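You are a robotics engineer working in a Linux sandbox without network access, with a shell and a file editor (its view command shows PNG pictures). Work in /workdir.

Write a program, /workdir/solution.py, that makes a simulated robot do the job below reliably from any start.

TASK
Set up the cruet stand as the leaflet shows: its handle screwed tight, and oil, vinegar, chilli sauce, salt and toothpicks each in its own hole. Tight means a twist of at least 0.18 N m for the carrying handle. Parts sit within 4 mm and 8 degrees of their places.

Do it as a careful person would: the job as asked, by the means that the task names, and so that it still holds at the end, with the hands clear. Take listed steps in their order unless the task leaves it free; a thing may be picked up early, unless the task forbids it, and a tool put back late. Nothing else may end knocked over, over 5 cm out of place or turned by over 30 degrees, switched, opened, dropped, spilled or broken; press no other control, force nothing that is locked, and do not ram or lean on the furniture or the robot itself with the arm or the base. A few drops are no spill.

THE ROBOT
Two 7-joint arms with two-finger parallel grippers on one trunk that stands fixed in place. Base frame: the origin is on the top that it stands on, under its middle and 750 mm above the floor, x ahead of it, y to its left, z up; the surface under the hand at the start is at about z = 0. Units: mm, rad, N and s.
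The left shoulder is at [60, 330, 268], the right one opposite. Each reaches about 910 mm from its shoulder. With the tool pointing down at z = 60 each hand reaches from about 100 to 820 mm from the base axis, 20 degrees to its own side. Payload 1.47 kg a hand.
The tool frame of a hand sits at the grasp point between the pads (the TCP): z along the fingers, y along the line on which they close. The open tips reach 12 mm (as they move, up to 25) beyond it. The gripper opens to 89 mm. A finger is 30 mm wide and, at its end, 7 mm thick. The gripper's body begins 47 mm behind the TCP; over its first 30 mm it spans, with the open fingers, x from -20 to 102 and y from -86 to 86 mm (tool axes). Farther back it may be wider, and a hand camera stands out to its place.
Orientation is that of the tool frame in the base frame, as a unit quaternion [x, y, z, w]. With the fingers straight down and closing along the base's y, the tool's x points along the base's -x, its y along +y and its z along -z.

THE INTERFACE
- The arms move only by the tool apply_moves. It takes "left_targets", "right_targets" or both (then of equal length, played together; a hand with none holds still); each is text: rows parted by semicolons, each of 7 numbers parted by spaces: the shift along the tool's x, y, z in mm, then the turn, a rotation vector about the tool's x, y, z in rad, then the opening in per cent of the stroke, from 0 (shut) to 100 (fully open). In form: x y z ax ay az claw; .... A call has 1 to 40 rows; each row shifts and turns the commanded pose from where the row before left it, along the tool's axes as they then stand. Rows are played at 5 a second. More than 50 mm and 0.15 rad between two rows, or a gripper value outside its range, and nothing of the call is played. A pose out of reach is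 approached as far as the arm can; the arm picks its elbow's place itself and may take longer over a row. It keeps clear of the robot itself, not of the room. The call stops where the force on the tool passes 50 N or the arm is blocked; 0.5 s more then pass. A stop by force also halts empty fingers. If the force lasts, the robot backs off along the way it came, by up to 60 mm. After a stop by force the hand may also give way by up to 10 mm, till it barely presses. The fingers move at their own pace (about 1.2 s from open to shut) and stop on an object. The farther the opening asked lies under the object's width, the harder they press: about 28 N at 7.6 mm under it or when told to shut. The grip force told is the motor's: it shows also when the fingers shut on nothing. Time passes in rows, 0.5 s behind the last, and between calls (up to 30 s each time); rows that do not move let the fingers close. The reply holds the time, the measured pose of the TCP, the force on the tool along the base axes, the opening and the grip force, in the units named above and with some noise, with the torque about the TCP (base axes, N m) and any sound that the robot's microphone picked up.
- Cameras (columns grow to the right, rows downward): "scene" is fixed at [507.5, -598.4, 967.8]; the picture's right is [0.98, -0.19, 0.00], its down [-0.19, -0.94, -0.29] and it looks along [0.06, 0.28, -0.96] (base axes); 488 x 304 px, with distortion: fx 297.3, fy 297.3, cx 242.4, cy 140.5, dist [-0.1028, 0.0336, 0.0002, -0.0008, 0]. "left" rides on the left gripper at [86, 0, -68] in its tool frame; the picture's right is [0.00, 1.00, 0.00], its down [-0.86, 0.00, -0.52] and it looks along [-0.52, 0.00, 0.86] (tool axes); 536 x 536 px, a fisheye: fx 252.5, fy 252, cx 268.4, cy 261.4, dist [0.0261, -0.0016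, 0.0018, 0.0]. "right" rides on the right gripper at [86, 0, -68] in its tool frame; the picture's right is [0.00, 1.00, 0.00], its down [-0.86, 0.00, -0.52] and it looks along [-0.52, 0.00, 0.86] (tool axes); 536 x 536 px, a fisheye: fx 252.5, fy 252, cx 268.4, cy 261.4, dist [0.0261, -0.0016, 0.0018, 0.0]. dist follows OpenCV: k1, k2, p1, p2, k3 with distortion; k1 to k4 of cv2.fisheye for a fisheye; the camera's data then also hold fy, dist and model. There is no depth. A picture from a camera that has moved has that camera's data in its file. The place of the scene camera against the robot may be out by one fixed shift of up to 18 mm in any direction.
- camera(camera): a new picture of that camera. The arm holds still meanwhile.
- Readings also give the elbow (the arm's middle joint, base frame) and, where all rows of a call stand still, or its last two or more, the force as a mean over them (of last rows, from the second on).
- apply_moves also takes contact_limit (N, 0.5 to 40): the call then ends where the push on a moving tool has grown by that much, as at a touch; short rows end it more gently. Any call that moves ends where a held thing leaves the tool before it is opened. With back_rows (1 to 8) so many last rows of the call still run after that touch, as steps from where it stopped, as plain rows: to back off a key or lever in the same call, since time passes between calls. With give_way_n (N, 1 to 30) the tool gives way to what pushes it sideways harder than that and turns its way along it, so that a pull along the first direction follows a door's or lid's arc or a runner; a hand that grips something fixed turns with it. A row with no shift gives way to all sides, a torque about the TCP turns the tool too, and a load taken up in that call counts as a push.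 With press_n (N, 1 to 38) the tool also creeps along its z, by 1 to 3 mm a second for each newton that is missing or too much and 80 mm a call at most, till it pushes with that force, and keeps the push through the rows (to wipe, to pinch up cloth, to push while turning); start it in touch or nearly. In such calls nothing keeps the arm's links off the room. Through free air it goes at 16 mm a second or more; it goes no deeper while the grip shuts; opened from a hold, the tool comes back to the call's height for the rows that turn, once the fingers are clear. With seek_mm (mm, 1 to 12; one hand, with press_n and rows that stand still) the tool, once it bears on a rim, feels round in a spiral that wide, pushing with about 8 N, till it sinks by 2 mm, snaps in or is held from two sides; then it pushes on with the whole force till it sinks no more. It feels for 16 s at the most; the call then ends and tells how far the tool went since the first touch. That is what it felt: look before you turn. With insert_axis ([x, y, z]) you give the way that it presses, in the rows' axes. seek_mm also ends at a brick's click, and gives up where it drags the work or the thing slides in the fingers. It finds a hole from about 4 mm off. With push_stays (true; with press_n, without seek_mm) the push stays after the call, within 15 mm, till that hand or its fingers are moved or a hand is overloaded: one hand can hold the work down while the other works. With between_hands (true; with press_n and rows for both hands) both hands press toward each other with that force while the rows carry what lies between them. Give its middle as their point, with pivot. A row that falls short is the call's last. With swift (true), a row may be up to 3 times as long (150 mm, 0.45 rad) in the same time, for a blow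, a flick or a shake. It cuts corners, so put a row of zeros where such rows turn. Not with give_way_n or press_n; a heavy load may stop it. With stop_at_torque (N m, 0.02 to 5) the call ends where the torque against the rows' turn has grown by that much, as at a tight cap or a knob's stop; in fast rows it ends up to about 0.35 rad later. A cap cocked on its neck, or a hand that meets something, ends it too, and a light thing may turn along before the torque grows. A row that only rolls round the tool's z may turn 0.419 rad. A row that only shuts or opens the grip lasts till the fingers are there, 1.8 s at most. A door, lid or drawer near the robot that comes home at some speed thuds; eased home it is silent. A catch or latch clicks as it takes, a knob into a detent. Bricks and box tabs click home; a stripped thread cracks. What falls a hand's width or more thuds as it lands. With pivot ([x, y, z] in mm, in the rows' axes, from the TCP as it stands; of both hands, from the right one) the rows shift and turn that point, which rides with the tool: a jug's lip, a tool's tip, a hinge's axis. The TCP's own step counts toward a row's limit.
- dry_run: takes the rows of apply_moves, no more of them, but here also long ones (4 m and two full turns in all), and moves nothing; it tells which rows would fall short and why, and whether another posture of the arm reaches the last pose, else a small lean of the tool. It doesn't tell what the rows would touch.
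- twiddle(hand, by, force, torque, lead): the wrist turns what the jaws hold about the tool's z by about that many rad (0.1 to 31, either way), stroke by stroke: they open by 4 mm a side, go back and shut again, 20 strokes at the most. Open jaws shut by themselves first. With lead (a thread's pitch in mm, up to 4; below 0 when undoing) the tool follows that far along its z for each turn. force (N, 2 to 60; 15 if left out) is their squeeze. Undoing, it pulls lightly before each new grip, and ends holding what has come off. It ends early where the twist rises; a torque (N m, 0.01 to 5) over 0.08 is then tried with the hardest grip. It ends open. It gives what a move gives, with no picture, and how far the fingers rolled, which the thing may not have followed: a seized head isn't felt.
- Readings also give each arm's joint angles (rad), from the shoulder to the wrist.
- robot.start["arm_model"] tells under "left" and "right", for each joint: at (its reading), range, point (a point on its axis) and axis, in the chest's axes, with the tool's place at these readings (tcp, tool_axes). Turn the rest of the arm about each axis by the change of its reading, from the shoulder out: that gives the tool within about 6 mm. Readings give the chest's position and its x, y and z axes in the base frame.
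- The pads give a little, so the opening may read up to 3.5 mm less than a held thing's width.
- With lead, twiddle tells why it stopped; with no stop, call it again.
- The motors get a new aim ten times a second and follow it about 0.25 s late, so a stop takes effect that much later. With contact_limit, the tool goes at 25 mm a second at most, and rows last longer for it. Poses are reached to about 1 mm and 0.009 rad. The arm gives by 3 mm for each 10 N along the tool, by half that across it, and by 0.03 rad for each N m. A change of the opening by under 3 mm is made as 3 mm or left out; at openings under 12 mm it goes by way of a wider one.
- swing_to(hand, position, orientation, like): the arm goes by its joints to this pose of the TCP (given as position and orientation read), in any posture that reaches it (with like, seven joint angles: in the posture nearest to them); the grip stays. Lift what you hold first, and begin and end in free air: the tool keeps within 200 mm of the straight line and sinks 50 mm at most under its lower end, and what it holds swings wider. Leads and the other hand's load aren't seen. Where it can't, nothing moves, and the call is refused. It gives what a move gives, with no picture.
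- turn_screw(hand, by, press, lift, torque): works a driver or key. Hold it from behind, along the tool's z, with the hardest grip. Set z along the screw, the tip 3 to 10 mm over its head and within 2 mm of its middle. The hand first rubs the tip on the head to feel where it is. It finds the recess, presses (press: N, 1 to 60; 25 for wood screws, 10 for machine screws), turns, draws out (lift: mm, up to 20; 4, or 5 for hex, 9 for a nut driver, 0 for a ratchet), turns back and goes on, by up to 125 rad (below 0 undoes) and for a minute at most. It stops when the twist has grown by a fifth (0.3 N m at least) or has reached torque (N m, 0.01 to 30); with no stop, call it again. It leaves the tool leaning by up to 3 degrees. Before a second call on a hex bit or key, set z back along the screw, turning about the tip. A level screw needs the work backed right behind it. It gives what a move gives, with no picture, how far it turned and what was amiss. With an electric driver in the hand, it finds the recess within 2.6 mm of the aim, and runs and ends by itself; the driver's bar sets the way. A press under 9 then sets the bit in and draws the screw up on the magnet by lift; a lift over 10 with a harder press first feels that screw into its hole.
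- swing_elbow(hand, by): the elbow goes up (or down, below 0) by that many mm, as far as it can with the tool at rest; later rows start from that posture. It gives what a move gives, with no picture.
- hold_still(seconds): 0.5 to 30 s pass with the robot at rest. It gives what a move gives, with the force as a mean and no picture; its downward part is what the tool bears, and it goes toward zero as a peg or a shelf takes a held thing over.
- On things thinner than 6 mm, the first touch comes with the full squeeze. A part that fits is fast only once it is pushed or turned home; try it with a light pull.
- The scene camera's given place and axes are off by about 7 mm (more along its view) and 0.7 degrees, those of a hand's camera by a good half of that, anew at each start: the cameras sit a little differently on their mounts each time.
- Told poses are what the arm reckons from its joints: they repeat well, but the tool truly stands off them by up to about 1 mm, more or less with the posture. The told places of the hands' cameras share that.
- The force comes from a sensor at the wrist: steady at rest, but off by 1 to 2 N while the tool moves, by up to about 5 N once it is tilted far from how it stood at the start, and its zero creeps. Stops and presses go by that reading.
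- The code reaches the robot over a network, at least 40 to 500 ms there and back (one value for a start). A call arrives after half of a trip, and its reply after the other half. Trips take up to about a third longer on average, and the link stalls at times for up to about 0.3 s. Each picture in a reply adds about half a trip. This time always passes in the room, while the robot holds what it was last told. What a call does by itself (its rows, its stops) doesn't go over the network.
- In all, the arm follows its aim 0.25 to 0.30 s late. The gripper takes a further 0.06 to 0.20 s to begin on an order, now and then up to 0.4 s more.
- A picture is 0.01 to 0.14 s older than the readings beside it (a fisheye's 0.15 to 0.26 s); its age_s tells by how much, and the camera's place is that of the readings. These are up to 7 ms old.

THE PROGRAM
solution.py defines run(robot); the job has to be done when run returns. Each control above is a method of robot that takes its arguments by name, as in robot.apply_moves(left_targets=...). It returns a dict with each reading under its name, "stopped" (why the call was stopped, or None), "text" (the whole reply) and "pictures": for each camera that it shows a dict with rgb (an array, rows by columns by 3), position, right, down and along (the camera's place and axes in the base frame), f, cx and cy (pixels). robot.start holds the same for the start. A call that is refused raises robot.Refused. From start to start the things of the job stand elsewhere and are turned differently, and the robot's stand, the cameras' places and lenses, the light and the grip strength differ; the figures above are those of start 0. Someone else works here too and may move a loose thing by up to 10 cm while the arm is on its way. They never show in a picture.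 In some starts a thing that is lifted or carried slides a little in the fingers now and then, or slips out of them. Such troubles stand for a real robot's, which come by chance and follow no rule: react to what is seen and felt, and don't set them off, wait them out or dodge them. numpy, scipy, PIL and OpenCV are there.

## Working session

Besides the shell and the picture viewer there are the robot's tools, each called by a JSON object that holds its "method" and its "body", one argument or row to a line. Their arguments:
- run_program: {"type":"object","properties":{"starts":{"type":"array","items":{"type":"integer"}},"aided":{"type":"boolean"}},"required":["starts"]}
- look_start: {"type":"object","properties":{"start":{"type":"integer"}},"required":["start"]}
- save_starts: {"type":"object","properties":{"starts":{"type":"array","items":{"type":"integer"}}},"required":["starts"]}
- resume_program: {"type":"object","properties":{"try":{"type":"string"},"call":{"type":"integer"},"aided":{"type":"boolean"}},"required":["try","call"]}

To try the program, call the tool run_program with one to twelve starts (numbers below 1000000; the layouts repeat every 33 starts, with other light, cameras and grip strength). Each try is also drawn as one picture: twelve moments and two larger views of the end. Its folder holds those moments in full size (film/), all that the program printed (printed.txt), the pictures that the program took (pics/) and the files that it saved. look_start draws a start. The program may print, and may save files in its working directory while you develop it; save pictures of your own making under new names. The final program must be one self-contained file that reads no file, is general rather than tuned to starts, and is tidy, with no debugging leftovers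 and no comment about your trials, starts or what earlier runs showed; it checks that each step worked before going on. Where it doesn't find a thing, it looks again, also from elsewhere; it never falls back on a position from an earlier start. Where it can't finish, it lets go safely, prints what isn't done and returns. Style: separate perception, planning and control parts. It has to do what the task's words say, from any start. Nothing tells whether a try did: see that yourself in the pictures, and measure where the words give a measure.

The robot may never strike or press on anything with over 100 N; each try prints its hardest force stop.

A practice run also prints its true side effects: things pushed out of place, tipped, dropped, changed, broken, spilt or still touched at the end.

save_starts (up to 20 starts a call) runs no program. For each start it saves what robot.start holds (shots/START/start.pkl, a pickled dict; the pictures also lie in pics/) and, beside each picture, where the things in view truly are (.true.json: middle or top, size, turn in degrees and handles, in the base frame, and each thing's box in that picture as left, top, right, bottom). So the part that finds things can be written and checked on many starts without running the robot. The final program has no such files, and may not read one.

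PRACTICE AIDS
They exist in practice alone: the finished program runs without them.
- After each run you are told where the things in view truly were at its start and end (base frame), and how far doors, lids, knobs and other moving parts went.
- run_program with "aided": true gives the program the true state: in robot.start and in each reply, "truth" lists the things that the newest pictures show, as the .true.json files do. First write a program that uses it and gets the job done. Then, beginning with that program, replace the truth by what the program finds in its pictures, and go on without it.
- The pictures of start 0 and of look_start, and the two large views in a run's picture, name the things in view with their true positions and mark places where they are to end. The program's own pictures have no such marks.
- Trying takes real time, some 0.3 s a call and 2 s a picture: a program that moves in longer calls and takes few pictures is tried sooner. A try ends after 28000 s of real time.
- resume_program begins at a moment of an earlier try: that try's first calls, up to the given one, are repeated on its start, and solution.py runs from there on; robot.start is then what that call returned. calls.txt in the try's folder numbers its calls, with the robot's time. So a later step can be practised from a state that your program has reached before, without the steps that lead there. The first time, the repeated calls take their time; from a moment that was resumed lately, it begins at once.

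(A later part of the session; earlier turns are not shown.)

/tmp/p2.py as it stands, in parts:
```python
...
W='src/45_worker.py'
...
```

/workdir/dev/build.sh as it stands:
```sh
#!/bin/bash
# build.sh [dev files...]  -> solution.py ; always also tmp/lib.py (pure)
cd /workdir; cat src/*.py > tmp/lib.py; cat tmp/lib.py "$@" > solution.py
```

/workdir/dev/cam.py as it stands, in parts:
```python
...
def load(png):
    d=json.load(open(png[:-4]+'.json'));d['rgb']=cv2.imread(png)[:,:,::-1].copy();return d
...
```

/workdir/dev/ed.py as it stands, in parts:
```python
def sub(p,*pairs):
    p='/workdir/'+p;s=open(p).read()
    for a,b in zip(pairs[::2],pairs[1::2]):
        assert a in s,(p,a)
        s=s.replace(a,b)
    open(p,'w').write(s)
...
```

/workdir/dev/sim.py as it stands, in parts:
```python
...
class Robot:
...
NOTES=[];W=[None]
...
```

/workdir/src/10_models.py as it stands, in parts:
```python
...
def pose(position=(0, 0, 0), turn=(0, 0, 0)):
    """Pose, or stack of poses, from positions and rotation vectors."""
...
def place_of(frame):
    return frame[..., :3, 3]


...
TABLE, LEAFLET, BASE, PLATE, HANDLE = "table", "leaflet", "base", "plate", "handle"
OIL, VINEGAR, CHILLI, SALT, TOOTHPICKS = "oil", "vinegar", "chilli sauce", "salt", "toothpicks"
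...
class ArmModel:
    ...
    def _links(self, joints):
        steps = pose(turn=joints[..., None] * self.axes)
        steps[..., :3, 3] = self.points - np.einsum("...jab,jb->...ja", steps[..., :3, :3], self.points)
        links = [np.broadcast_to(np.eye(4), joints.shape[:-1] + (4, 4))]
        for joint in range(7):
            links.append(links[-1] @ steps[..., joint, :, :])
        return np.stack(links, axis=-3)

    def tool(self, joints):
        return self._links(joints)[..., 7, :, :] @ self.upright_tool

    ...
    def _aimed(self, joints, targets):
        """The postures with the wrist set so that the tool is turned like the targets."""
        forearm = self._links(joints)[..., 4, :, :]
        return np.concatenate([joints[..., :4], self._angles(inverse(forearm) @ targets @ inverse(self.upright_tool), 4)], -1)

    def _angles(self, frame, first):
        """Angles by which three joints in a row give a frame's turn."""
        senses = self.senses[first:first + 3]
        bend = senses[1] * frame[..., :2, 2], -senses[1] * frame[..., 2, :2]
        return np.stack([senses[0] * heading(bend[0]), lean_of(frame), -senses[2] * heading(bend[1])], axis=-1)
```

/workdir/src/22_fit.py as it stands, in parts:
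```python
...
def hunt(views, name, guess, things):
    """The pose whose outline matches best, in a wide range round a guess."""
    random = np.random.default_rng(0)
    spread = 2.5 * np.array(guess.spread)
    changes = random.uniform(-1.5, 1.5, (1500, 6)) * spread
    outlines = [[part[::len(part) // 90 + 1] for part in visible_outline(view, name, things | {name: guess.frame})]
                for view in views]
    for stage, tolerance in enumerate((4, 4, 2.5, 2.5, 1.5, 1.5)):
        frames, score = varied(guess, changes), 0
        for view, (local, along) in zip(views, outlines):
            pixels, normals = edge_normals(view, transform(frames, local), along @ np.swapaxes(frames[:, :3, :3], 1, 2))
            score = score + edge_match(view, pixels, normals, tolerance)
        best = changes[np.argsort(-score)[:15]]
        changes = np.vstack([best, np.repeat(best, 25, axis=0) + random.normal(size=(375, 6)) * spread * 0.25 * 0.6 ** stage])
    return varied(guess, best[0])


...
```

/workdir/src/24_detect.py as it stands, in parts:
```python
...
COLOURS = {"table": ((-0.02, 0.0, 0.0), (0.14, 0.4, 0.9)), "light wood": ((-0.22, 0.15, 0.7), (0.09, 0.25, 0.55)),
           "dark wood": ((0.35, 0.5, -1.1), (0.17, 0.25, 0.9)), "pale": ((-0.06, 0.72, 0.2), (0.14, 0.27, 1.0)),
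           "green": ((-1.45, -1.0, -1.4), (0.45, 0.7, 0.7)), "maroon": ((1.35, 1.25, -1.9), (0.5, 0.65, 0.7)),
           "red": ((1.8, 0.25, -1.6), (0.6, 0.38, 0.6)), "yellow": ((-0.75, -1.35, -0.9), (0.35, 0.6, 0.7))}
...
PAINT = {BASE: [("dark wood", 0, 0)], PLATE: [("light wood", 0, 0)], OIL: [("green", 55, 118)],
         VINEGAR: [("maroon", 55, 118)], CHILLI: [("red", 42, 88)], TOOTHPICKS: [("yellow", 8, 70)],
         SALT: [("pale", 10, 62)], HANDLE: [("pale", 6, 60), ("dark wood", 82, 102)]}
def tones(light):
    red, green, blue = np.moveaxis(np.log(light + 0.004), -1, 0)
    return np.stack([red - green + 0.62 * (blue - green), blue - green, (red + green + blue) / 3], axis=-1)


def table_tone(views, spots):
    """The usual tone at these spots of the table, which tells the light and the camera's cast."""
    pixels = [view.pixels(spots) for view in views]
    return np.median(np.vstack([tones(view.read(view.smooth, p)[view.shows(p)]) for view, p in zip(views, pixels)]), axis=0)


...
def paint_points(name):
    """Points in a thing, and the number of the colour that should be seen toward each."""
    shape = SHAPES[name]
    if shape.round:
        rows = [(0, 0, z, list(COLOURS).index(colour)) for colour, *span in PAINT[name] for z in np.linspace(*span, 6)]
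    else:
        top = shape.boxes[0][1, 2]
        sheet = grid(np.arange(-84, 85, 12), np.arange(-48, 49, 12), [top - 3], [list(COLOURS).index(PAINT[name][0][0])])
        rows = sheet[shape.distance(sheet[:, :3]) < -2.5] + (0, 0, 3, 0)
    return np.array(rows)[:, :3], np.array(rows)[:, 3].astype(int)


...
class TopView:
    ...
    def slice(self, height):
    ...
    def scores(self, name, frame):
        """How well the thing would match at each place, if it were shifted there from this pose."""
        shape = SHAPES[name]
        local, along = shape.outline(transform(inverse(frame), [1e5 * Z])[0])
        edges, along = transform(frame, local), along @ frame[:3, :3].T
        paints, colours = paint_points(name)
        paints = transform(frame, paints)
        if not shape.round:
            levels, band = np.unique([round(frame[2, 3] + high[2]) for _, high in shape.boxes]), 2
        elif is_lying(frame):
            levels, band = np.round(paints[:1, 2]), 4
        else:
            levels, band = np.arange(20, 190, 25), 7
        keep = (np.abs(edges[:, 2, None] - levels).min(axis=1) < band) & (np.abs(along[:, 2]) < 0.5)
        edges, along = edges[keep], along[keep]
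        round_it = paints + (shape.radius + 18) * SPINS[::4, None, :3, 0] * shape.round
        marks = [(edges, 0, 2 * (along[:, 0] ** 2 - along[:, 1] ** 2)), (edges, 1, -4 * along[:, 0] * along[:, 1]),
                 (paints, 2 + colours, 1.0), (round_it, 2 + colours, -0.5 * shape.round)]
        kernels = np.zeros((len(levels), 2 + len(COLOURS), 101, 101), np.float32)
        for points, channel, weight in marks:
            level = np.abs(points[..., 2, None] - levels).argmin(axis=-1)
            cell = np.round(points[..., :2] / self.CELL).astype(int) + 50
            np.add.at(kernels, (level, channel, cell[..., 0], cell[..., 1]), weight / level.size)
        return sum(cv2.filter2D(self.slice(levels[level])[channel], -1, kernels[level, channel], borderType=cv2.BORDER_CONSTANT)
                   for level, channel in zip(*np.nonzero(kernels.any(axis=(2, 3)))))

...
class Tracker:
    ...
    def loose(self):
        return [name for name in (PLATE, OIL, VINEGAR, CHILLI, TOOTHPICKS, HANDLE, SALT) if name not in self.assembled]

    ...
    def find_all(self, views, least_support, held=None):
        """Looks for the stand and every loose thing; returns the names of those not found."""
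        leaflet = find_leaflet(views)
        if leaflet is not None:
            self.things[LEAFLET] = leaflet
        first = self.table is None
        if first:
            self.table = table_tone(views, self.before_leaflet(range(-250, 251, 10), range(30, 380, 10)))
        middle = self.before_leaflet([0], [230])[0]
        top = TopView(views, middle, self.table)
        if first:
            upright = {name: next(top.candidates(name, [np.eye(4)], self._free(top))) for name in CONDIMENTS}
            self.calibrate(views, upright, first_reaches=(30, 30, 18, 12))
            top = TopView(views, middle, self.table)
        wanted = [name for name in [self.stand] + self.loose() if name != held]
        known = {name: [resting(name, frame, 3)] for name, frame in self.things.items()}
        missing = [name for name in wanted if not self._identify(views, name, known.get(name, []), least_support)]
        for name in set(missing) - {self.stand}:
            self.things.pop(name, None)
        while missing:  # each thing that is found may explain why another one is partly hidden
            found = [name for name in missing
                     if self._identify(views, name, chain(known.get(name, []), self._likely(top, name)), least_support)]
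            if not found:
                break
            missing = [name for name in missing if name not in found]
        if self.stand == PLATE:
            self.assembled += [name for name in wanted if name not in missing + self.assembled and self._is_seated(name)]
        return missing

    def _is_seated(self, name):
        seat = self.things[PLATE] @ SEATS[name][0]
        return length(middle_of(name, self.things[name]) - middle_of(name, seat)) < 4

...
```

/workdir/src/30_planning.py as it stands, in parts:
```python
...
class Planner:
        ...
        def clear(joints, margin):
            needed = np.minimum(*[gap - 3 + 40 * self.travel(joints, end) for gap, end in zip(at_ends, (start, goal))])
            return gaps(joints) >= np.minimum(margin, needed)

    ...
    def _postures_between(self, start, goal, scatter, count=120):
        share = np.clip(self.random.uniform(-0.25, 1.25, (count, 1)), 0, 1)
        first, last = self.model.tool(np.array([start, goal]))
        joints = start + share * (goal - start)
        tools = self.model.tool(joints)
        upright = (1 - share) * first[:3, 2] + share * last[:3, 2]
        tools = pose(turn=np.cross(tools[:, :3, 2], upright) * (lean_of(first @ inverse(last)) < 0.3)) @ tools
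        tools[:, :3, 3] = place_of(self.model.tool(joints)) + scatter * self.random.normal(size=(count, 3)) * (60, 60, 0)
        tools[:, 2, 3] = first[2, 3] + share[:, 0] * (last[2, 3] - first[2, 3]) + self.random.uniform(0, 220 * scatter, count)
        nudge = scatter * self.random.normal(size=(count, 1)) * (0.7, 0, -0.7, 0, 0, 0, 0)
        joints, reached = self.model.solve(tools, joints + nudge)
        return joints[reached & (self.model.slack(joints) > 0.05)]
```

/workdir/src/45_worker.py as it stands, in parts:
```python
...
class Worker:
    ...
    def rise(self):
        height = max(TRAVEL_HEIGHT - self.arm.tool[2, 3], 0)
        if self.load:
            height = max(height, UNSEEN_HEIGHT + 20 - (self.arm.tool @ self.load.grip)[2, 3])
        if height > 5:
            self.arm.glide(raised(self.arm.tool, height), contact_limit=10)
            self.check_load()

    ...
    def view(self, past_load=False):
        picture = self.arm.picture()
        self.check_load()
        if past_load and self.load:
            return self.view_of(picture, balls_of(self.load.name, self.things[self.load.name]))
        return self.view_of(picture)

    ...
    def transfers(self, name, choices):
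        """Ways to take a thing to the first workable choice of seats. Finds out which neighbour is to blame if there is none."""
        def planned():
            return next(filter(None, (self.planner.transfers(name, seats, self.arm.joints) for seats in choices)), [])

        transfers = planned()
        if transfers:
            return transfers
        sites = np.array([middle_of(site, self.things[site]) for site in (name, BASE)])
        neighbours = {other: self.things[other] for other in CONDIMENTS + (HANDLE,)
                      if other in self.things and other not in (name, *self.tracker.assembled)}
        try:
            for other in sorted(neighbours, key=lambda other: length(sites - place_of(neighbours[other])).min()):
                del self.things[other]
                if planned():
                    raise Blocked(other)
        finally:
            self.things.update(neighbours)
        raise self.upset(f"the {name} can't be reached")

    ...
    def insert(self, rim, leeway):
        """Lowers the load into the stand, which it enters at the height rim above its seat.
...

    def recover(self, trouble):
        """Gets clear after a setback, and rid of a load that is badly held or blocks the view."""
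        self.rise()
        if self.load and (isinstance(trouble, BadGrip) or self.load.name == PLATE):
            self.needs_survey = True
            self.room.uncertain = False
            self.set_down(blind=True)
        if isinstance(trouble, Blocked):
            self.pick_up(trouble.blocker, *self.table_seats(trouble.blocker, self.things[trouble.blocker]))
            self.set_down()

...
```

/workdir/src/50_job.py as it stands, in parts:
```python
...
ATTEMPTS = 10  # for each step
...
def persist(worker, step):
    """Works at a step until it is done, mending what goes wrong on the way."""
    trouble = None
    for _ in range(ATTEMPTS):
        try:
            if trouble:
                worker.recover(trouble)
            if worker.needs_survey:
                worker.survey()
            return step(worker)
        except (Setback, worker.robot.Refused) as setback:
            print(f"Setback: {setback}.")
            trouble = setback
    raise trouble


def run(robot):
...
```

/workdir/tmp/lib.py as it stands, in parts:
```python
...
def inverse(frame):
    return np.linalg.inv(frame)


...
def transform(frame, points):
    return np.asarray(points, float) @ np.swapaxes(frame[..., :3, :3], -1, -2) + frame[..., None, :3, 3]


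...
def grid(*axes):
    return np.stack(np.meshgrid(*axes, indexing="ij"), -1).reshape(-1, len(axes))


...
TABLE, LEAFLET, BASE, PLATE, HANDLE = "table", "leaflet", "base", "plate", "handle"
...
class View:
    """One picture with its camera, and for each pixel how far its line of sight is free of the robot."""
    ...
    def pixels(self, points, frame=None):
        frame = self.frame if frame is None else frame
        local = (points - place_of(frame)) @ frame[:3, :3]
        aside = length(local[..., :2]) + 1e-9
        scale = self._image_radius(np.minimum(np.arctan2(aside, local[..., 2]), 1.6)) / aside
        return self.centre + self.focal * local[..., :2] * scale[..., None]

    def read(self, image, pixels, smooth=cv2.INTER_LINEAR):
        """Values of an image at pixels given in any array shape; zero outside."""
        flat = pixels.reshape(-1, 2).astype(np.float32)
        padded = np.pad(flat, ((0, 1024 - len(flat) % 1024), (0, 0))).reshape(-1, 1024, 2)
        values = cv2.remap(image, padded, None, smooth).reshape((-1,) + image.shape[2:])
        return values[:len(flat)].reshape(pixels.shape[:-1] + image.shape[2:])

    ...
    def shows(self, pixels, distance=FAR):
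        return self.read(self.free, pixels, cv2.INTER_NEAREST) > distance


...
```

```bash
cd /workdir && cat > tmp/leafv.py <<'E'
import sys,pickle,glob;sys.path[:0]=['/workdir/tmp','/workdir/dev']
from lib import *
best=[]
for d in sorted(glob.glob('runs/030_start15[0-3]')):
    fits=pickle.load(open(d+'/fits.pkl','rb'));L=fits[-1]['things'][LEAFLET]
    for f in sorted(glob.glob(d+'/view*.pkl'))[3:]:
        v=pickle.load(open(f,'rb'));p=dict(v['pic']);p['rgb']=cv2.imdecode(p['rgb'],1)
        V=View(p,v['balls'],v['mount'])
        pts=transform(L,grid(np.arange(-200,201,20),np.arange(10,290,20),[0]))
        px=V.pixels(pts);s=V.shows(px).mean();area=cv2.contourArea(cv2.convexHull(px.astype(np.float32)))
        if transform(inverse(L),[V.eye])[0][2]>100: best.append((s**4*area,f,V,L,p['rgb']))
best.sort(key=lambda b:-b[0]);out=[]
for s,f,V,L,rgb in best[:2]:
    print(s,f)
    g=grid(np.arange(299,0,-.4),np.arange(-210,210,.4))[:,::-1];pts=transform(L,np.c_[g,0*g[:,0]]).reshape(-1,1050,3)
    out.append(cv2.remap(rgb,V.pixels(pts).astype(np.float32),None,cv2.INTER_CUBIC)[...,::-1])
cv2.imwrite('tmp/leaf.png',np.vstack(out))
E
python tmp/leafv.py
```

```text
20130.26105697355 runs/030_start153/view027.pkl
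11012.29853134022 runs/030_start150/view020.pkl
```

View /workdir/tmp/leaf.png

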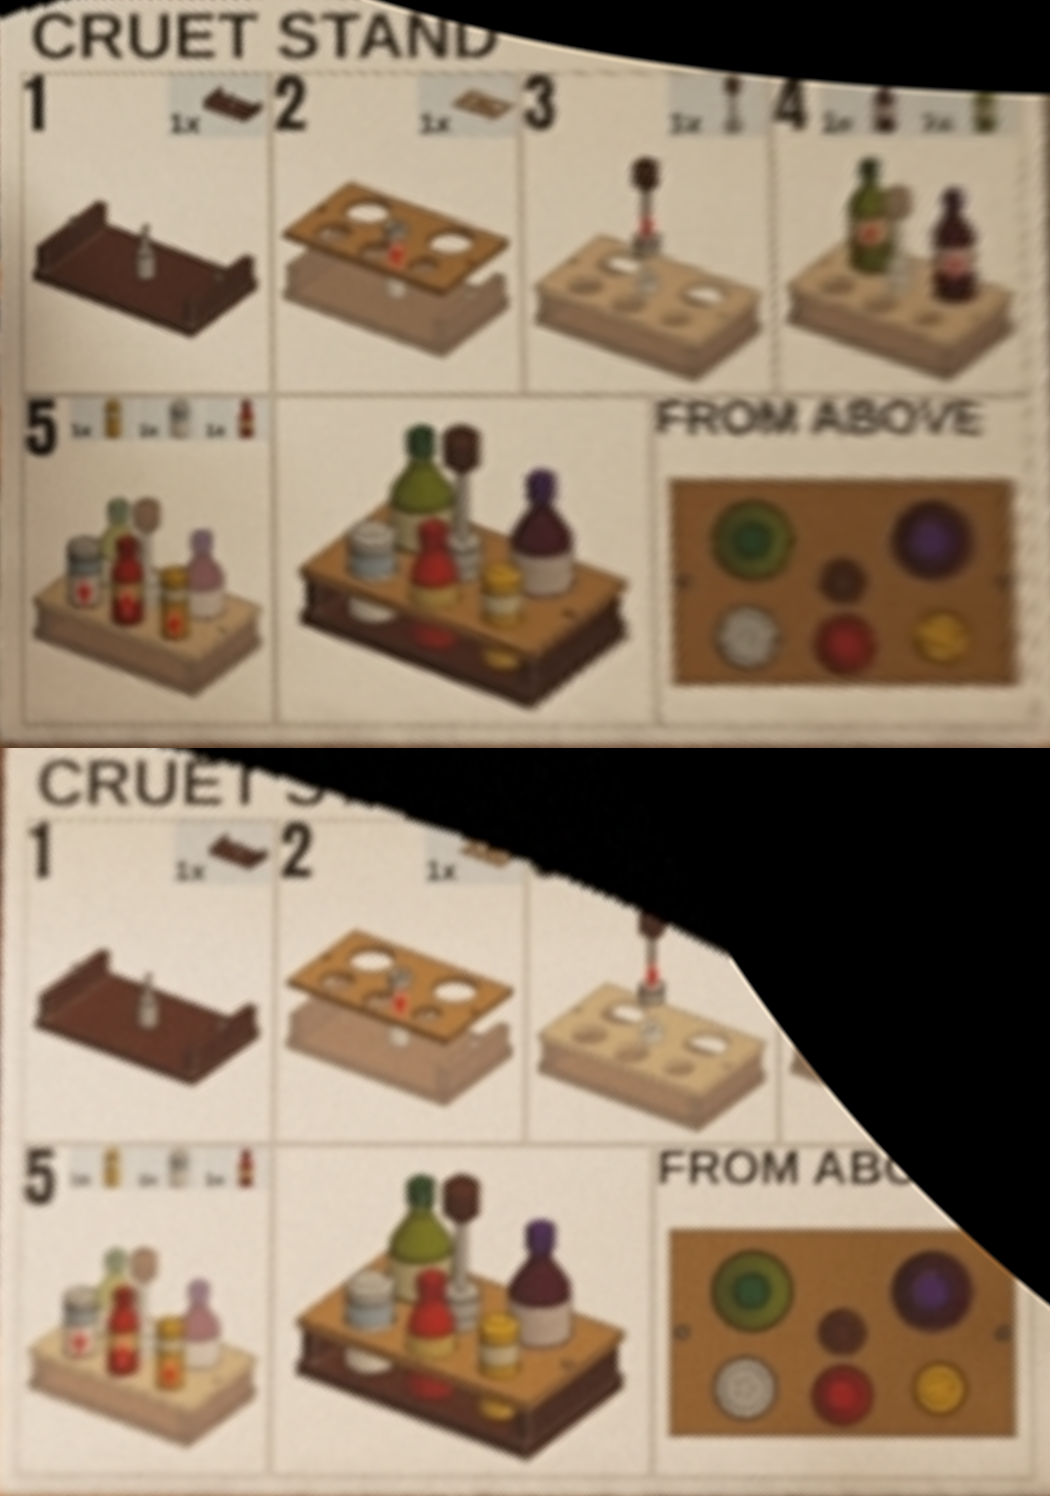

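```bash
cd /workdir && cat > tmp/leafv2.py <<'E'
import sys,pickle,glob,os;sys.path[:0]=['/workdir/tmp','/workdir/dev']
from lib import *
by={}
for d in sorted(glob.glob('runs/0*_start*')):
    if os.path.exists(d+'/fits.pkl'): by[int(d.split('start')[1])%33]=d
out=[]
for k in range(33):
    tile=np.zeros((130,190,3),np.uint8)
    if k in by:
        d=by[k];fits=pickle.load(open(d+'/fits.pkl','rb'));L=fits[-1]['things'][LEAFLET];best=(0,)
        for f in sorted(glob.glob(d+'/view*.pkl'))[3:14]:
            v=pickle.load(open(f,'rb'));p=dict(v['pic']);p['rgb']=cv2.imdecode(p['rgb'],1)
            V=View(p,v['balls'],v['mount'])
            px=V.pixels(transform(L,grid(np.arange(60,201,20),np.arange(20,120,20),[0])));s=V.shows(px).mean()**6*cv2.contourArea(cv2.convexHull(px.astype(np.float32)))
            if transform(inverse(L),[V.eye])[0][2]>100 and s>best[0]: best=(s,V,p['rgb'])
        if best[0]:
            g=grid(np.arange(130,0,-1.),np.arange(30,220,1.))[:,::-1];pts=transform(L,np.c_[g,0*g[:,0]]).reshape(-1,190,3)
            tile=cv2.remap(best[2],best[1].pixels(pts).astype(np.float32),None,cv2.INTER_CUBIC)[...,::-1].copy()
    cv2.putText(tile,str(k),(2,14),0,.5,(0,0,255),2);out.append(tile)
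out+=[0*tile]*3
cv2.imwrite('tmp/leaf2.png',np.vstack([np.hstack(out[i:i+6]) for i in range(0,36,6)]))
E
python tmp/leafv2.py
```

```text
(no output)
```

View /workdir/tmp/leaf2.png

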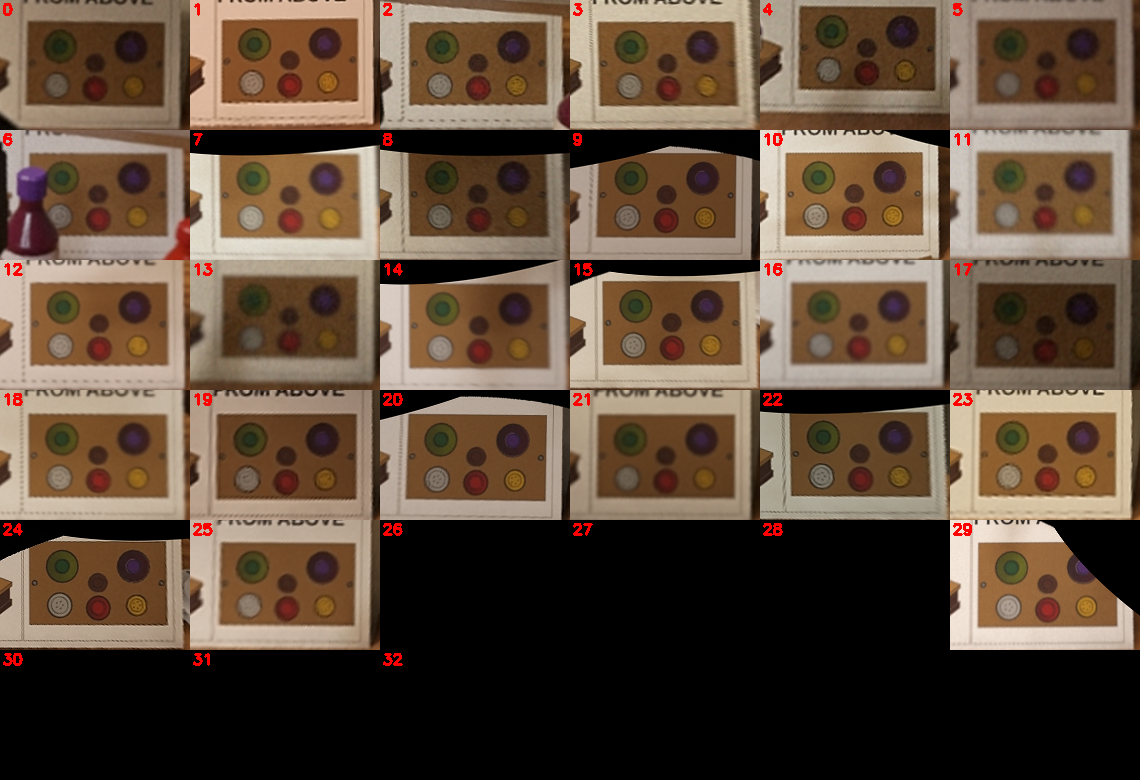

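```bash
cd /workdir && cp -r src tmp/src_run030 && cat > tmp/e.py <<'E'
import sys;sys.path.insert(0,'/workdir/dev')
from ed import *
sub('src/10_models.py',
"""        forearm = self._links(joints)[..., 4, :, :]
        return np.concatenate([joints[..., :4], self._angles(inverse(forearm) @ targets @ inverse(self.upright_tool), 4)], -1)
""","""        wrist = inverse(self._links(joints)[..., 4, :, :]) @ targets @ inverse(self.upright_tool)
        return np.concatenate([joints[..., :4], self._angles(wrist, 4)], -1)
""")
sub('src/22_fit.py',
"""        changes = np.vstack([best, np.repeat(best, 25, axis=0) + random.normal(size=(375, 6)) * spread * 0.25 * 0.6 ** stage])
""","""        scatter = random.normal(size=(375, 6)) * spread * 0.25 * 0.6 ** stage
        changes = np.vstack([best, np.repeat(best, 25, axis=0) + scatter])
""")
sub('src/24_detect.py',
"""    return np.median(np.vstack([tones(view.read(view.smooth, p)[view.shows(p)]) for view, p in zip(views, pixels)]), axis=0)
""","""    light = np.vstack([view.read(view.smooth, where)[view.shows(where)] for view, where in zip(views, pixels)])
    return np.median(tones(light), axis=0)
""",
"""        top = shape.boxes[0][1, 2]
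        sheet = grid(np.arange(-84, 85, 12), np.arange(-48, 49, 12), [top - 3], [list(COLOURS).index(PAINT[name][0][0])])
""","""        top, colour = shape.boxes[0][1, 2], PAINT[name][0][0]
        sheet = grid(np.arange(-84, 85, 12), np.arange(-48, 49, 12), [top - 3], [list(COLOURS).index(colour)])
""",
"""        return sum(cv2.filter2D(self.slice(levels[level])[channel], -1, kernels[level, channel], borderType=cv2.BORDER_CONSTANT)
""","""        correlate = partial(cv2.filter2D, borderType=cv2.BORDER_CONSTANT)
        return sum(correlate(self.slice(levels[level])[channel], -1, kernels[level, channel])
""",
"""            self.assembled += [name for name in wanted if name not in missing + self.assembled and self._is_seated(name)]
""","""            self.assembled += [name for name in self.loose() if name not in missing + [held] and self._is_seated(name)]
""")
sub('src/30_planning.py',
"""        tools[:, :3, 3] = place_of(self.model.tool(joints)) + scatter * self.random.normal(size=(count, 3)) * (60, 60, 0)
        tools[:, 2, 3] = first[2, 3] + share[:, 0] * (last[2, 3] - first[2, 3]) + self.random.uniform(0, 220 * scatter, count)
""","""        aside = scatter * self.random.normal(size=(count, 3)) * (60, 60, 0)
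        above = self.random.uniform(0, 220 * scatter, count)
        tools[:, :3, 3] = place_of(self.model.tool(joints)) + aside
        tools[:, 2, 3] = first[2, 3] + share[:, 0] * (last[2, 3] - first[2, 3]) + above
""")
sub('src/45_worker.py',
'''        """Ways to take a thing to the first workable choice of seats. Finds out which neighbour is to blame if there is none."""
''','''        """Ways to take a thing to the first workable choice of seats. If there is none, tells what is in the way."""
''',
'''    def recover(self, trouble):
        """Gets clear after a setback, and rid of a load that is badly held or blocks the view."""
        self.rise()
        if self.load and (isinstance(trouble, BadGrip) or self.load.name == PLATE):
''','''    def recover(self, trouble, again=False):
        """Gets clear after a setback, and rid of a load that is badly held, fails again or blocks the view."""
        self.rise()
        bad_grip = isinstance(trouble, BadGrip) or (again and not self.needs_survey)
        if self.load and (bad_grip or self.load.name == PLATE):
''')
sub('src/50_job.py',
"""    trouble = None
    for _ in range(ATTEMPTS):
        try:
            if trouble:
                worker.recover(trouble)
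""","""    troubles = []
    for _ in range(ATTEMPTS):
        try:
            if troubles:
                worker.recover(troubles[-1], again=str(troubles[-1]) in map(str, troubles[:-1]))
""","""            trouble = setback
    raise trouble
""","""            troubles.append(setback)
    raise troubles[-1]
""")
E
python tmp/e.py && dev/build.sh && awk 'length>120{print FILENAME": "FNR": "length}' src/*.py
cat > tmp/blocked.py <<'E'
import sys;sys.path.insert(0,'/workdir/dev')
import sim;from sim import *
lib.ATTEMPTS=10
def case(a):
    n,kind=a
    R=Robot(n);T=R.truth
    if kind=='handle':
        f=T[HANDLE];d=f[:3,2];side=np.cross(Z,d);c=place_of(f)*(1,1,0)
        T[OIL]=pose(c+d*88+side*37);T[VINEGAR]=pose(c+d*40-side*29)
    if kind=='salt':
        c=place_of(T[TOOTHPICKS]);T[SALT]=pose(c+(32,0,0));T[CHILLI]=pose(c+(-4,31.5,0))
    if kind=='plate':
        T[OIL]=T[PLATE]@pose((0,84,0));T[VINEGAR]=T[PLATE]@pose((0,-84,0))
    NOTES.clear();W[0]=R;t=time.time()
    lib.print=lambda *a:NOTES.append(' '.join(map(str,a)))
    lib.run(R)
    return f"{a} {time.time()-t:.0f}s "+'; '.join(x for x in NOTES if x[:4]!='knob')[:420]
import multiprocessing as mp
with mp.Pool(2) as p:
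    for r in p.imap(case,[(n,k) for k in('handle','salt','plate') for n in(0,5,12,20)]): print(r,flush=True)
E
OMP_NUM_THREADS=1 timeout 570 python tmp/blocked.py
```

```text
(0, 'handle') 73s pla 7/0/54; handle NONE; handle NONE; handle NONE; han 14/15/39; Setback: the vinegar is in the way.; vin 4/0/52; handle NONE; han 14/15/39; Setback: the handle had to be laid in the open first.; han 13/15/57; han 4/0/57; oil 4/0/52; vin 4/0/52; too 7/12/58; sal 8/0/64; chi 8/12/52; All parts are in their places. The handle is tight, at 0.30 N m.
(5, 'handle') 76s pla 12/0/54; handle NONE; handle NONE; handle NONE; han 14/15/39; Setback: the vinegar is in the way.; vin 4/0/52; handle NONE; han 15/15/39; Setback: the handle had to be laid in the open first.; han 9/32/39; han 3/0/57; oil 4/0/52; vin 5/0/52; too 8/12/58; sal 8/0/64; chi 9/12/52; All parts are in their places. The handle is tight, at 0.30 N m.
(12, 'handle') 65s pla 7/0/54; handle NONE; handle NONE; handle NONE; han 13/15/39; Setback: the vinegar is in the way.; vin 4/0/52; handle NONE; han 13/15/39; Setback: the handle had to be laid in the open first.; han 11/45/57; han 3/0/57; oil 3/0/52; vin 4/0/52; too 8/0/58; sal 10/12/64; chi 10/12/52; All parts are in their places. The handle is tight, at 0.30 N m.
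(20, 'handle') 86s pla 8/0/54; handle NONE; handle NONE; handle NONE; han 13/15/39; Setback: the vinegar is in the way.; vin 3/0/52; handle NONE; han 14/15/39; Setback: the handle had to be laid in the open first.; han 14/15/57; han 4/0/57; oil 4/0/52; vin 4/0/52; too 8/12/58; sal 10/0/64; chi 9/12/52; All parts are in their places. The handle is tight, at 0.30 N m.
(0, 'salt') 22s pla 7/0/54; han 15/15/45; han 4/0/57; oil 4/0/52; vin 5/0/52; toothpicks NONE; too 9/12/58; Setback: the chilli sauce is in the way.; chi 6/0/52; too 10/12/58; sal 9/0/64; chi 7/12/52; All parts are in their places. The handle is tight, at 0.30 N m.
(5, 'salt') 21s pla 12/0/54; han 6/32/39; han 3/0/57; oil 6/12/52; vin 4/0/52; toothpicks NONE; too 11/12/58; Setback: the chilli sauce is in the way.; chi 7/12/52; too 11/12/58; sal 11/0/64; chi 9/12/52; All parts are in their places. The handle is tight, at 0.30 N m.
(12, 'salt') 28s pla 7/0/54; han 13/32/39; han 3/0/57; oil 4/0/52; vin 4/0/52; toothpicks NONE; too 10/0/58; Setback: the chilli sauce is in the way.; chi 5/0/52; too 10/12/58; sal 8/0/64; chi 9/12/52; All parts are in their places. The handle is tight, at 0.30 N m.
(20, 'salt') 30s pla 8/0/54; han 15/8/57; han 4/0/57; oil 6/12/52; vin 4/0/52; toothpicks NONE; too 9/12/58; Setback: the chilli sauce is in the way.; chi 5/0/52; too 10/12/58; sal 10/0/64; chi 9/12/52; All parts are in their places. The handle is tight, at 0.30 N m.
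(0, 'plate') 29s pla 15/0/42; han 24/15/45; han 6/0/57; oil 5/0/52; vin 4/0/52; too 8/12/58; sal 8/0/64; chi 9/12/52; All parts are in their places. The handle is tight, at 0.30 N m.
(5, 'plate') 15s pla 20/0/42; han 7/20/57; han 3/0/57; oil 4/0/52; vin 8/24/52; too 8/12/58; sal 8/0/64; chi 9/12/52; All parts are in their places. The handle is tight, at 0.30 N m.
(12, 'plate') 26s pla 15/0/42; han 7/45/57; han 3/0/57; oil 5/0/52; noroute; vin 4/0/52; too 8/0/58; sal 10/12/64; chi 10/12/52; All parts are in their places. The handle is tight, at 0.30 N m.
(20, 'plate') 28s pla 16/0/42; han 13/20/39; han 4/0/57; oil 5/0/52; vin 5/0/52; too 8/12/58; sal 10/0/64; chi 9/12/52; All parts are in their places. The handle is tight, at 0.30 N m.
```

```bash
cd /workdir && dev/build.sh dev/trace.py && python -c "import ast;ast.parse(open('solution.py').read())"
```

```text
(no output)
```

{"method": "run_program", "body": {
  "starts": [158,159,160,161,162,163,164,165,166,167,168,169],
  "aided": true
}}

```text
start 158: the program ran to its end; ended at 753 s after 445 calls; force stops 0; side effects: none; picture: runs/031_start158/film.png
truly, at the start (base frame, mm): cruet base middle [453.0, -359.0, 37.0], turned 179.0 degrees; cruet plate middle [354.0, -525.0, 10.0], turned 135.0 degrees; olive oil cruet middle [520.0, -142.0, 63.0], turned 40.0 degrees; vinegar cruet middle [612.0, -448.0, 63.0], turned 143.0 degrees; chilli sauce cruet middle [717.0, -354.0, 48.0], turned -94.0 degrees; salt shaker middle [673.0, -274.0, 35.0], turned 84.0 degrees; toothpick holder middle [741.0, -235.0, 38.0], turned -52.0 degrees; carrying handle middle [634.0, -157.0, 14.0], turned -89.0 degrees; leaflet middle [289.0, -68.0, 133.0], turned 47.0 degrees
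truly, at the end (base frame, mm): cruet base middle [453.0, -367.0, 37.0], turned 172.0 degrees; cruet plate middle [453.0, -366.0, 52.0], turned 172.0 degrees; olive oil cruet middle [501.0, -397.0, 77.0], turned -43.0 degrees; vinegar cruet middle [397.0, -382.0, 77.0], turned -136.0 degrees; chilli sauce cruet middle [458.0, -331.0, 62.0], turned 156.0 degrees; salt shaker middle [513.0, -342.0, 49.0], turned 46.0 degrees; toothpick holder middle [402.0, -327.0, 52.0], turned -145.0 degrees; carrying handle middle [453.0, -367.0, 117.0], turned -160.0 degrees; leaflet middle [289.0, -68.0, 133.0], turned 47.0 degrees
Setback: no clear way was found.
Setback: the plate is no longer where it was.
All parts are in their places. The handle is tight, at 0.26 N m.

start 159: the program ran to its end; ended at 722 s after 437 calls; force stops 0; side effects: none; picture: runs/031_start159/film.png
truly, at the start (base frame, mm): cruet base middle [462.0, -334.0, 37.0], turned 48.0 degrees; cruet plate middle [260.0, -462.0, 10.0], turned 143.0 degrees; olive oil cruet middle [509.0, -482.0, 63.0], turned 172.0 degrees; vinegar cruet middle [715.0, -229.0, 63.0], turned 126.0 degrees; chilli sauce cruet middle [583.0, -420.0, 48.0], turned -180.0 degrees; salt shaker middle [544.0, -189.0, 35.0], turned 3.0 degrees; toothpick holder middle [648.0, -145.0, 38.0], turned 49.0 degrees; carrying handle middle [344.0, -286.0, 14.0], turned -159.0 degrees; leaflet middle [322.0, -44.0, 133.0], turned 46.0 degrees
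truly, at the end (base frame, mm): cruet base middle [461.0, -336.0, 37.0], turned 50.0 degrees; cruet plate middle [462.0, -336.0, 52.0], turned 50.0 degrees; olive oil cruet middle [409.0, -361.0, 77.0], turned 154.0 degrees; vinegar cruet middle [477.0, -281.0, 77.0], turned -169.0 degrees; chilli sauce cruet middle [488.0, -360.0, 62.0], turned -140.0 degrees; salt shaker middle [451.0, -399.0, 49.0], turned -87.0 degrees; toothpick holder middle [522.0, -314.0, 52.0], turned 97.0 degrees; carrying handle middle [461.0, -336.0, 117.0], turned -120.0 degrees; leaflet middle [322.0, -44.0, 133.0], turned 46.0 degrees
Setback: the plate is not in the fingers.
Setback: the handle is not in the fingers.
Setback: the salt is not in the fingers.
All parts are in their places. The handle is tight, at 0.28 N m.

start 160: the program ran to its end; ended at 728 s after 453 calls; force stops 0; side effects: none; picture: runs/031_start160/film.png
truly, at the start (base frame, mm): cruet base middle [399.0, 288.0, 37.0], turned 111.0 degrees; cruet plate middle [684.0, 221.0, 10.0], turned -179.0 degrees; olive oil cruet middle [466.0, 443.0, 63.0], turned 72.0 degrees; vinegar cruet middle [302.0, 424.0, 63.0], turned -97.0 degrees; chilli sauce cruet middle [351.0, 476.0, 48.0], turned -38.0 degrees; salt shaker middle [462.0, 582.0, 35.0], turned 98.0 degrees; toothpick holder middle [544.0, 367.0, 38.0], turned -148.0 degrees; carrying handle middle [543.0, 497.0, 14.0], turned -26.0 degrees; leaflet middle [308.0, 39.0, 133.0], turned 130.0 degrees
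truly, at the end (base frame, mm): cruet base middle [426.0, 285.0, 37.0], turned 106.0 degrees; cruet plate middle [427.0, 284.0, 52.0], turned 106.0 degrees; olive oil cruet middle [419.0, 228.0, 77.0], turned -45.0 degrees; vinegar cruet middle [389.0, 328.0, 77.0], turned -6.0 degrees; chilli sauce cruet middle [460.0, 295.0, 62.0], turned -51.0 degrees; salt shaker middle [474.0, 240.0, 49.0], turned -157.0 degrees; toothpick holder middle [442.0, 347.0, 52.0], turned -177.0 degrees; carrying handle middle [426.0, 285.0, 117.0], turned -88.0 degrees; leaflet middle [308.0, 39.0, 133.0], turned 130.0 degrees
Setback: the handle has shifted too far in the fingers.
Setback: the oil is not in the fingers.
All parts are in their places. The handle is tight, at 0.23 N m.

start 161: the program ran to its end; ended at 672 s after 374 calls; force stops 0; side effects: none; picture: runs/031_start161/film.png
truly, at the start (base frame, mm): cruet base middle [431.0, 332.0, 37.0], turned -56.0 degrees; cruet plate middle [686.0, 299.0, 10.0], turned 44.0 degrees; olive oil cruet middle [451.0, 515.0, 63.0], turned 76.0 degrees; vinegar cruet middle [384.0, 672.0, 63.0], turned -2.0 degrees; chilli sauce cruet middle [274.0, 513.0, 48.0], turned -85.0 degrees; salt shaker middle [128.0, 440.0, 35.0], turned -67.0 degrees; toothpick holder middle [357.0, 518.0, 38.0], turned -58.0 degrees; carrying handle middle [587.0, 445.0, 14.0], turned 60.0 degrees; leaflet middle [333.0, 146.0, 133.0], turned 135.0 degrees
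truly, at the end (base frame, mm): cruet base middle [436.0, 331.0, 37.0], turned -50.0 degrees; cruet plate middle [436.0, 331.0, 52.0], turned 130.0 degrees; olive oil cruet middle [451.0, 276.0, 77.0], turned -46.0 degrees; vinegar cruet middle [384.0, 355.0, 77.0], turned 9.0 degrees; chilli sauce cruet middle [462.0, 354.0, 62.0], turned -91.0 degrees; salt shaker middle [496.0, 308.0, 49.0], turned -71.0 degrees; toothpick holder middle [424.0, 394.0, 52.0], turned -18.0 degrees; carrying handle middle [436.0, 331.0, 117.0], turned -65.0 degrees; leaflet middle [333.0, 146.0, 133.0], turned 135.0 degrees
Setback: the plate is no longer where it was.
All parts are in their places. The handle is tight, at 0.26 N m.

start 162: the program ran to its end; ended at 587 s after 370 calls; force stops 0; side effects: none; picture: runs/031_start162/film.png
truly, at the start (base frame, mm): cruet base middle [419.0, -279.0, 37.0], turned 35.0 degrees; cruet plate middle [271.0, -457.0, 10.0], turned -36.0 degrees; olive oil cruet middle [704.0, -341.0, 63.0], turned -124.0 degrees; vinegar cruet middle [536.0, -167.0, 63.0], turned -44.0 degrees; chilli sauce cruet middle [623.0, -427.0, 48.0], turned 103.0 degrees; salt shaker middle [671.0, -277.0, 35.0], turned 37.0 degrees; toothpick holder middle [541.0, -318.0, 38.0], turned 126.0 degrees; carrying handle middle [459.0, -516.0, 14.0], turned -87.0 degrees; leaflet middle [277.0, -76.0, 133.0], turned 41.0 degrees
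truly, at the end (base frame, mm): cruet base middle [418.0, -280.0, 37.0], turned 37.0 degrees; cruet plate middle [417.0, -280.0, 52.0], turned 37.0 degrees; olive oil cruet middle [361.0, -294.0, 77.0], turned -27.0 degrees; vinegar cruet middle [443.0, -231.0, 77.0], turned -155.0 degrees; chilli sauce cruet middle [438.0, -308.0, 62.0], turned 139.0 degrees; salt shaker middle [392.0, -339.0, 49.0], turned 88.0 degrees; toothpick holder middle [481.0, -272.0, 52.0], turned 147.0 degrees; carrying handle middle [418.0, -280.0, 117.0], turned -56.0 degrees; leaflet middle [277.0, -76.0, 133.0], turned 41.0 degrees
All parts are in their places. The handle is tight, at 0.25 N m.

start 163: the program ran to its end; ended at 577 s after 347 calls; force stops 0; side effects: none; picture: runs/031_start163/film.png
truly, at the start (base frame, mm): cruet base middle [467.0, 325.0, 37.0], turned 135.0 degrees; cruet plate middle [699.0, 300.0, 10.0], turned -40.0 degrees; olive oil cruet middle [473.0, 480.0, 63.0], turned 27.0 degrees; vinegar cruet middle [579.0, 419.0, 63.0], turned 31.0 degrees; chilli sauce cruet middle [225.0, 517.0, 48.0], turned 60.0 degrees; salt shaker middle [545.0, 185.0, 35.0], turned 63.0 degrees; toothpick holder middle [216.0, 352.0, 38.0], turned -86.0 degrees; carrying handle middle [442.0, 600.0, 14.0], turned -159.0 degrees; leaflet middle [314.0, 43.0, 133.0], turned 133.0 degrees
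truly, at the end (base frame, mm): cruet base middle [475.0, 320.0, 37.0], turned 130.0 degrees; cruet plate middle [475.0, 320.0, 52.0], turned -50.0 degrees; olive oil cruet middle [460.0, 373.0, 77.0], turned 66.0 degrees; vinegar cruet middle [526.0, 296.0, 77.0], turned -78.0 degrees; chilli sauce cruet middle [448.0, 298.0, 62.0], turned -128.0 degrees; salt shaker middle [415.0, 342.0, 49.0], turned 119.0 degrees; toothpick holder middle [487.0, 257.0, 52.0], turned 150.0 degrees; carrying handle middle [475.0, 320.0, 117.0], turned 114.0 degrees; leaflet middle [314.0, 43.0, 133.0], turned 133.0 degrees
All parts are in their places. The handle is tight, at 0.27 N m.

start 164: the program ran to its end; ended at 610 s after 342 calls; force stops 0; side effects: none; picture: runs/031_start164/film.png
truly, at the start (base frame, mm): cruet base middle [366.0, 226.0, 37.0], turned -132.0 degrees; cruet plate middle [581.0, 129.0, 10.0], turned -153.0 degrees; olive oil cruet middle [495.0, 358.0, 63.0], turned -63.0 degrees; vinegar cruet middle [362.0, 455.0, 63.0], turned 144.0 degrees; chilli sauce cruet middle [277.0, 325.0, 48.0], turned 5.0 degrees; salt shaker middle [535.0, 269.0, 35.0], turned -110.0 degrees; toothpick holder middle [269.0, 558.0, 38.0], turned -27.0 degrees; carrying handle middle [358.0, 560.0, 14.0], turned 139.0 degrees; leaflet middle [219.0, 38.0, 133.0], turned 132.0 degrees
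truly, at the end (base frame, mm): cruet base middle [362.0, 227.0, 37.0], turned -128.0 degrees; cruet plate middle [361.0, 227.0, 52.0], turned -128.0 degrees; olive oil cruet middle [412.0, 253.0, 77.0], turned -87.0 degrees; vinegar cruet middle [348.0, 172.0, 77.0], turned 1.0 degrees; chilli sauce cruet middle [334.0, 249.0, 62.0], turned 146.0 degrees; salt shaker middle [371.0, 291.0, 49.0], turned 168.0 degrees; toothpick holder middle [302.0, 203.0, 52.0], turned 8.0 degrees; carrying handle middle [362.0, 227.0, 117.0], turned 51.0 degrees; leaflet middle [219.0, 38.0, 133.0], turned 132.0 degrees
All parts are in their places. The handle is tight, at 0.26 N m.

start 165: the program ran to its end; ended at 908 s after 546 calls; force stops 0; side effects: none; picture: runs/031_start165/film.png
truly, at the start (base frame, mm): cruet base middle [477.0, -362.0, 37.0], turned -75.0 degrees; cruet plate middle [287.0, -526.0, 10.0], turned 126.0 degrees; olive oil cruet middle [625.0, -260.0, 63.0], turned 10.0 degrees; vinegar cruet middle [657.0, -158.0, 63.0], turned 146.0 degrees; chilli sauce cruet middle [552.0, -91.0, 48.0], turned -88.0 degrees; salt shaker middle [507.0, -183.0, 35.0], turned 156.0 degrees; toothpick holder middle [347.0, -218.0, 38.0], turned 51.0 degrees; carrying handle middle [589.0, -478.0, 14.0], turned -160.0 degrees; leaflet middle [261.0, -74.0, 133.0], turned 56.0 degrees
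truly, at the end (base frame, mm): cruet base middle [478.0, -374.0, 37.0], turned -79.0 degrees; cruet plate middle [478.0, -375.0, 52.0], turned 101.0 degrees; olive oil cruet middle [465.0, -430.0, 77.0], turned -143.0 degrees; vinegar cruet middle [445.0, -329.0, 77.0], turned -143.0 degrees; chilli sauce cruet middle [512.0, -369.0, 62.0], turned -121.0 degrees; salt shaker middle [520.0, -424.0, 49.0], turned -90.0 degrees; toothpick holder middle [499.0, -314.0, 52.0], turned 79.0 degrees; carrying handle middle [478.0, -374.0, 117.0], turned -94.0 degrees; leaflet middle [261.0, -74.0, 133.0], turned 56.0 degrees
Setback: the handle had to be laid in the open first.
Setback: the vinegar is not in the fingers.
Setback: the vinegar is not in the fingers.
All parts are in their places. The handle is tight, at 0.22 N m.

start 166: the program ran to its end; ended at 850 s after 517 calls; force stops 0; side effects: none; picture: runs/031_start166/film.png
truly, at the start (base frame, mm): cruet base middle [510.0, 390.0, 37.0], turned -37.0 degrees; cruet plate middle [680.0, 254.0, 10.0], turned -133.0 degrees; olive oil cruet middle [304.0, 374.0, 63.0], turned -42.0 degrees; vinegar cruet middle [462.0, 262.0, 63.0], turned 38.0 degrees; chilli sauce cruet middle [430.0, 522.0, 48.0], turned -154.0 degrees; salt shaker middle [355.0, 501.0, 35.0], turned -110.0 degrees; toothpick holder middle [433.0, 623.0, 38.0], turned 96.0 degrees; carrying handle middle [380.0, 302.0, 14.0], turned -155.0 degrees; leaflet middle [271.0, 88.0, 133.0], turned 130.0 degrees
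truly, at the end (base frame, mm): cruet base middle [530.0, 391.0, 37.0], turned -49.0 degrees; cruet plate middle [530.0, 390.0, 52.0], turned -49.0 degrees; olive oil cruet middle [514.0, 444.0, 77.0], turned 26.0 degrees; vinegar cruet middle [582.0, 366.0, 77.0], turned 53.0 degrees; chilli sauce cruet middle [503.0, 366.0, 62.0], turned -14.0 degrees; salt shaker middle [470.0, 411.0, 49.0], turned 50.0 degrees; toothpick holder middle [543.0, 327.0, 52.0], turned -61.0 degrees; carrying handle middle [530.0, 391.0, 117.0], turned 106.0 degrees; leaflet middle [271.0, 88.0, 133.0], turned 130.0 degrees
Setback: the plate is not in the fingers.
Setback: the handle had to be laid in the open first.
Setback: the plate is no longer where it was.
Setback: the vinegar is not in the fingers.
All parts are in their places. The handle is tight, at 0.27 N m.

start 167: the program ran to its end; ended at 682 s after 377 calls; force stops 0; side effects: none; picture: runs/031_start167/film.png
truly, at the start (base frame, mm): cruet base middle [458.0, 342.0, 37.0], turned -55.0 degrees; cruet plate middle [613.0, 198.0, 10.0], turned 55.0 degrees; olive oil cruet middle [419.0, 606.0, 63.0], turned -161.0 degrees; vinegar cruet middle [302.0, 319.0, 63.0], turned -140.0 degrees; chilli sauce cruet middle [272.0, 429.0, 48.0], turned -143.0 degrees; salt shaker middle [355.0, 474.0, 35.0], turned -159.0 degrees; toothpick holder middle [657.0, 420.0, 38.0], turned -71.0 degrees; carrying handle middle [516.0, 522.0, 14.0], turned 171.0 degrees; leaflet middle [307.0, 58.0, 133.0], turned 133.0 degrees
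truly, at the end (base frame, mm): cruet base middle [463.0, 331.0, 37.0], turned -58.0 degrees; cruet plate middle [464.0, 330.0, 52.0], turned 122.0 degrees; olive oil cruet middle [472.0, 274.0, 77.0], turned 66.0 degrees; vinegar cruet middle [414.0, 362.0, 77.0], turned -47.0 degrees; chilli sauce cruet middle [494.0, 349.0, 62.0], turned -127.0 degrees; salt shaker middle [519.0, 300.0, 49.0], turned -166.0 degrees; toothpick holder middle [461.0, 394.0, 52.0], turned -143.0 degrees; carrying handle middle [463.0, 331.0, 117.0], turned 152.0 degrees; leaflet middle [307.0, 58.0, 133.0], turned 133.0 degrees
Setback: the salt is not in the fingers.
All parts are in their places. The handle is tight, at 0.27 N m.

start 168: the program ran to its end; ended at 646 s after 365 calls; force stops 0; side effects: none; picture: runs/031_start168/film.png
truly, at the start (base frame, mm): cruet base middle [295.0, -285.0, 37.0], turned 63.0 degrees; cruet plate middle [216.0, -543.0, 10.0], turned 153.0 degrees; olive oil cruet middle [485.0, -439.0, 63.0], turned 51.0 degrees; vinegar cruet middle [510.0, -249.0, 63.0], turned -95.0 degrees; chilli sauce cruet middle [469.0, -166.0, 48.0], turned 140.0 degrees; salt shaker middle [584.0, -321.0, 35.0], turned 142.0 degrees; toothpick holder middle [334.0, -458.0, 38.0], turned -120.0 degrees; carrying handle middle [425.0, -471.0, 14.0], turned -46.0 degrees; leaflet middle [201.0, -44.0, 133.0], turned 44.0 degrees
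truly, at the end (base frame, mm): cruet base middle [298.0, -289.0, 37.0], turned 62.0 degrees; cruet plate middle [298.0, -290.0, 52.0], turned 62.0 degrees; olive oil cruet middle [253.0, -324.0, 77.0], turned -143.0 degrees; vinegar cruet middle [301.0, -234.0, 77.0], turned -152.0 degrees; chilli sauce cruet middle [330.0, -306.0, 62.0], turned 169.0 degrees; salt shaker middle [300.0, -354.0, 49.0], turned -170.0 degrees; toothpick holder middle [352.0, -256.0, 52.0], turned -90.0 degrees; carrying handle middle [298.0, -289.0, 117.0], turned -105.0 degrees; leaflet middle [201.0, -44.0, 133.0], turned 44.0 degrees
Setback: the handle has shifted too far in the fingers.
All parts are in their places. The handle is tight, at 0.27 N m.

start 169: the program ran to its end; ended at 1045 s after 537 calls; force stops 0; side effects: none; picture: runs/031_start169/film.png
truly, at the start (base frame, mm): cruet base middle [429.0, -304.0, 37.0], turned 44.0 degrees; cruet plate middle [294.0, -480.0, 10.0], turned 115.0 degrees; olive oil cruet middle [600.0, -186.0, 63.0], turned 15.0 degrees; vinegar cruet middle [407.0, -156.0, 63.0], turned -152.0 degrees; chilli sauce cruet middle [712.0, -283.0, 48.0], turned -150.0 degrees; salt shaker middle [456.0, -53.0, 35.0], turned -148.0 degrees; toothpick holder middle [728.0, -179.0, 38.0], turned 71.0 degrees; carrying handle middle [627.0, -338.0, 14.0], turned 84.0 degrees; leaflet middle [229.0, -41.0, 133.0], turned 39.0 degrees
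truly, at the end (base frame, mm): cruet base middle [428.0, -312.0, 37.0], turned 57.0 degrees; cruet plate middle [428.0, -312.0, 52.0], turned 57.0 degrees; olive oil cruet middle [379.0, -343.0, 77.0], turned 39.0 degrees; vinegar cruet middle [437.0, -255.0, 77.0], turned -96.0 degrees; chilli sauce cruet middle [458.0, -330.0, 62.0], turned -60.0 degrees; salt shaker middle [424.0, -376.0, 49.0], turned -155.0 degrees; toothpick holder middle [487.0, -281.0, 52.0], turned -91.0 degrees; carrying handle middle [428.0, -312.0, 117.0], turned -71.0 degrees; leaflet middle [229.0, -41.0, 133.0], turned 39.0 degrees
Setback: the plate is not in the fingers.
Setback: the handle has shifted too far in the fingers.
Setback: the plate is no longer where it was.
Setback: the plate is no longer where it was.
Setback: the oil is not in the fingers.
Setback: the salt is not in the fingers.
All parts are in their places. The handle is tight, at 0.26 N m.
```

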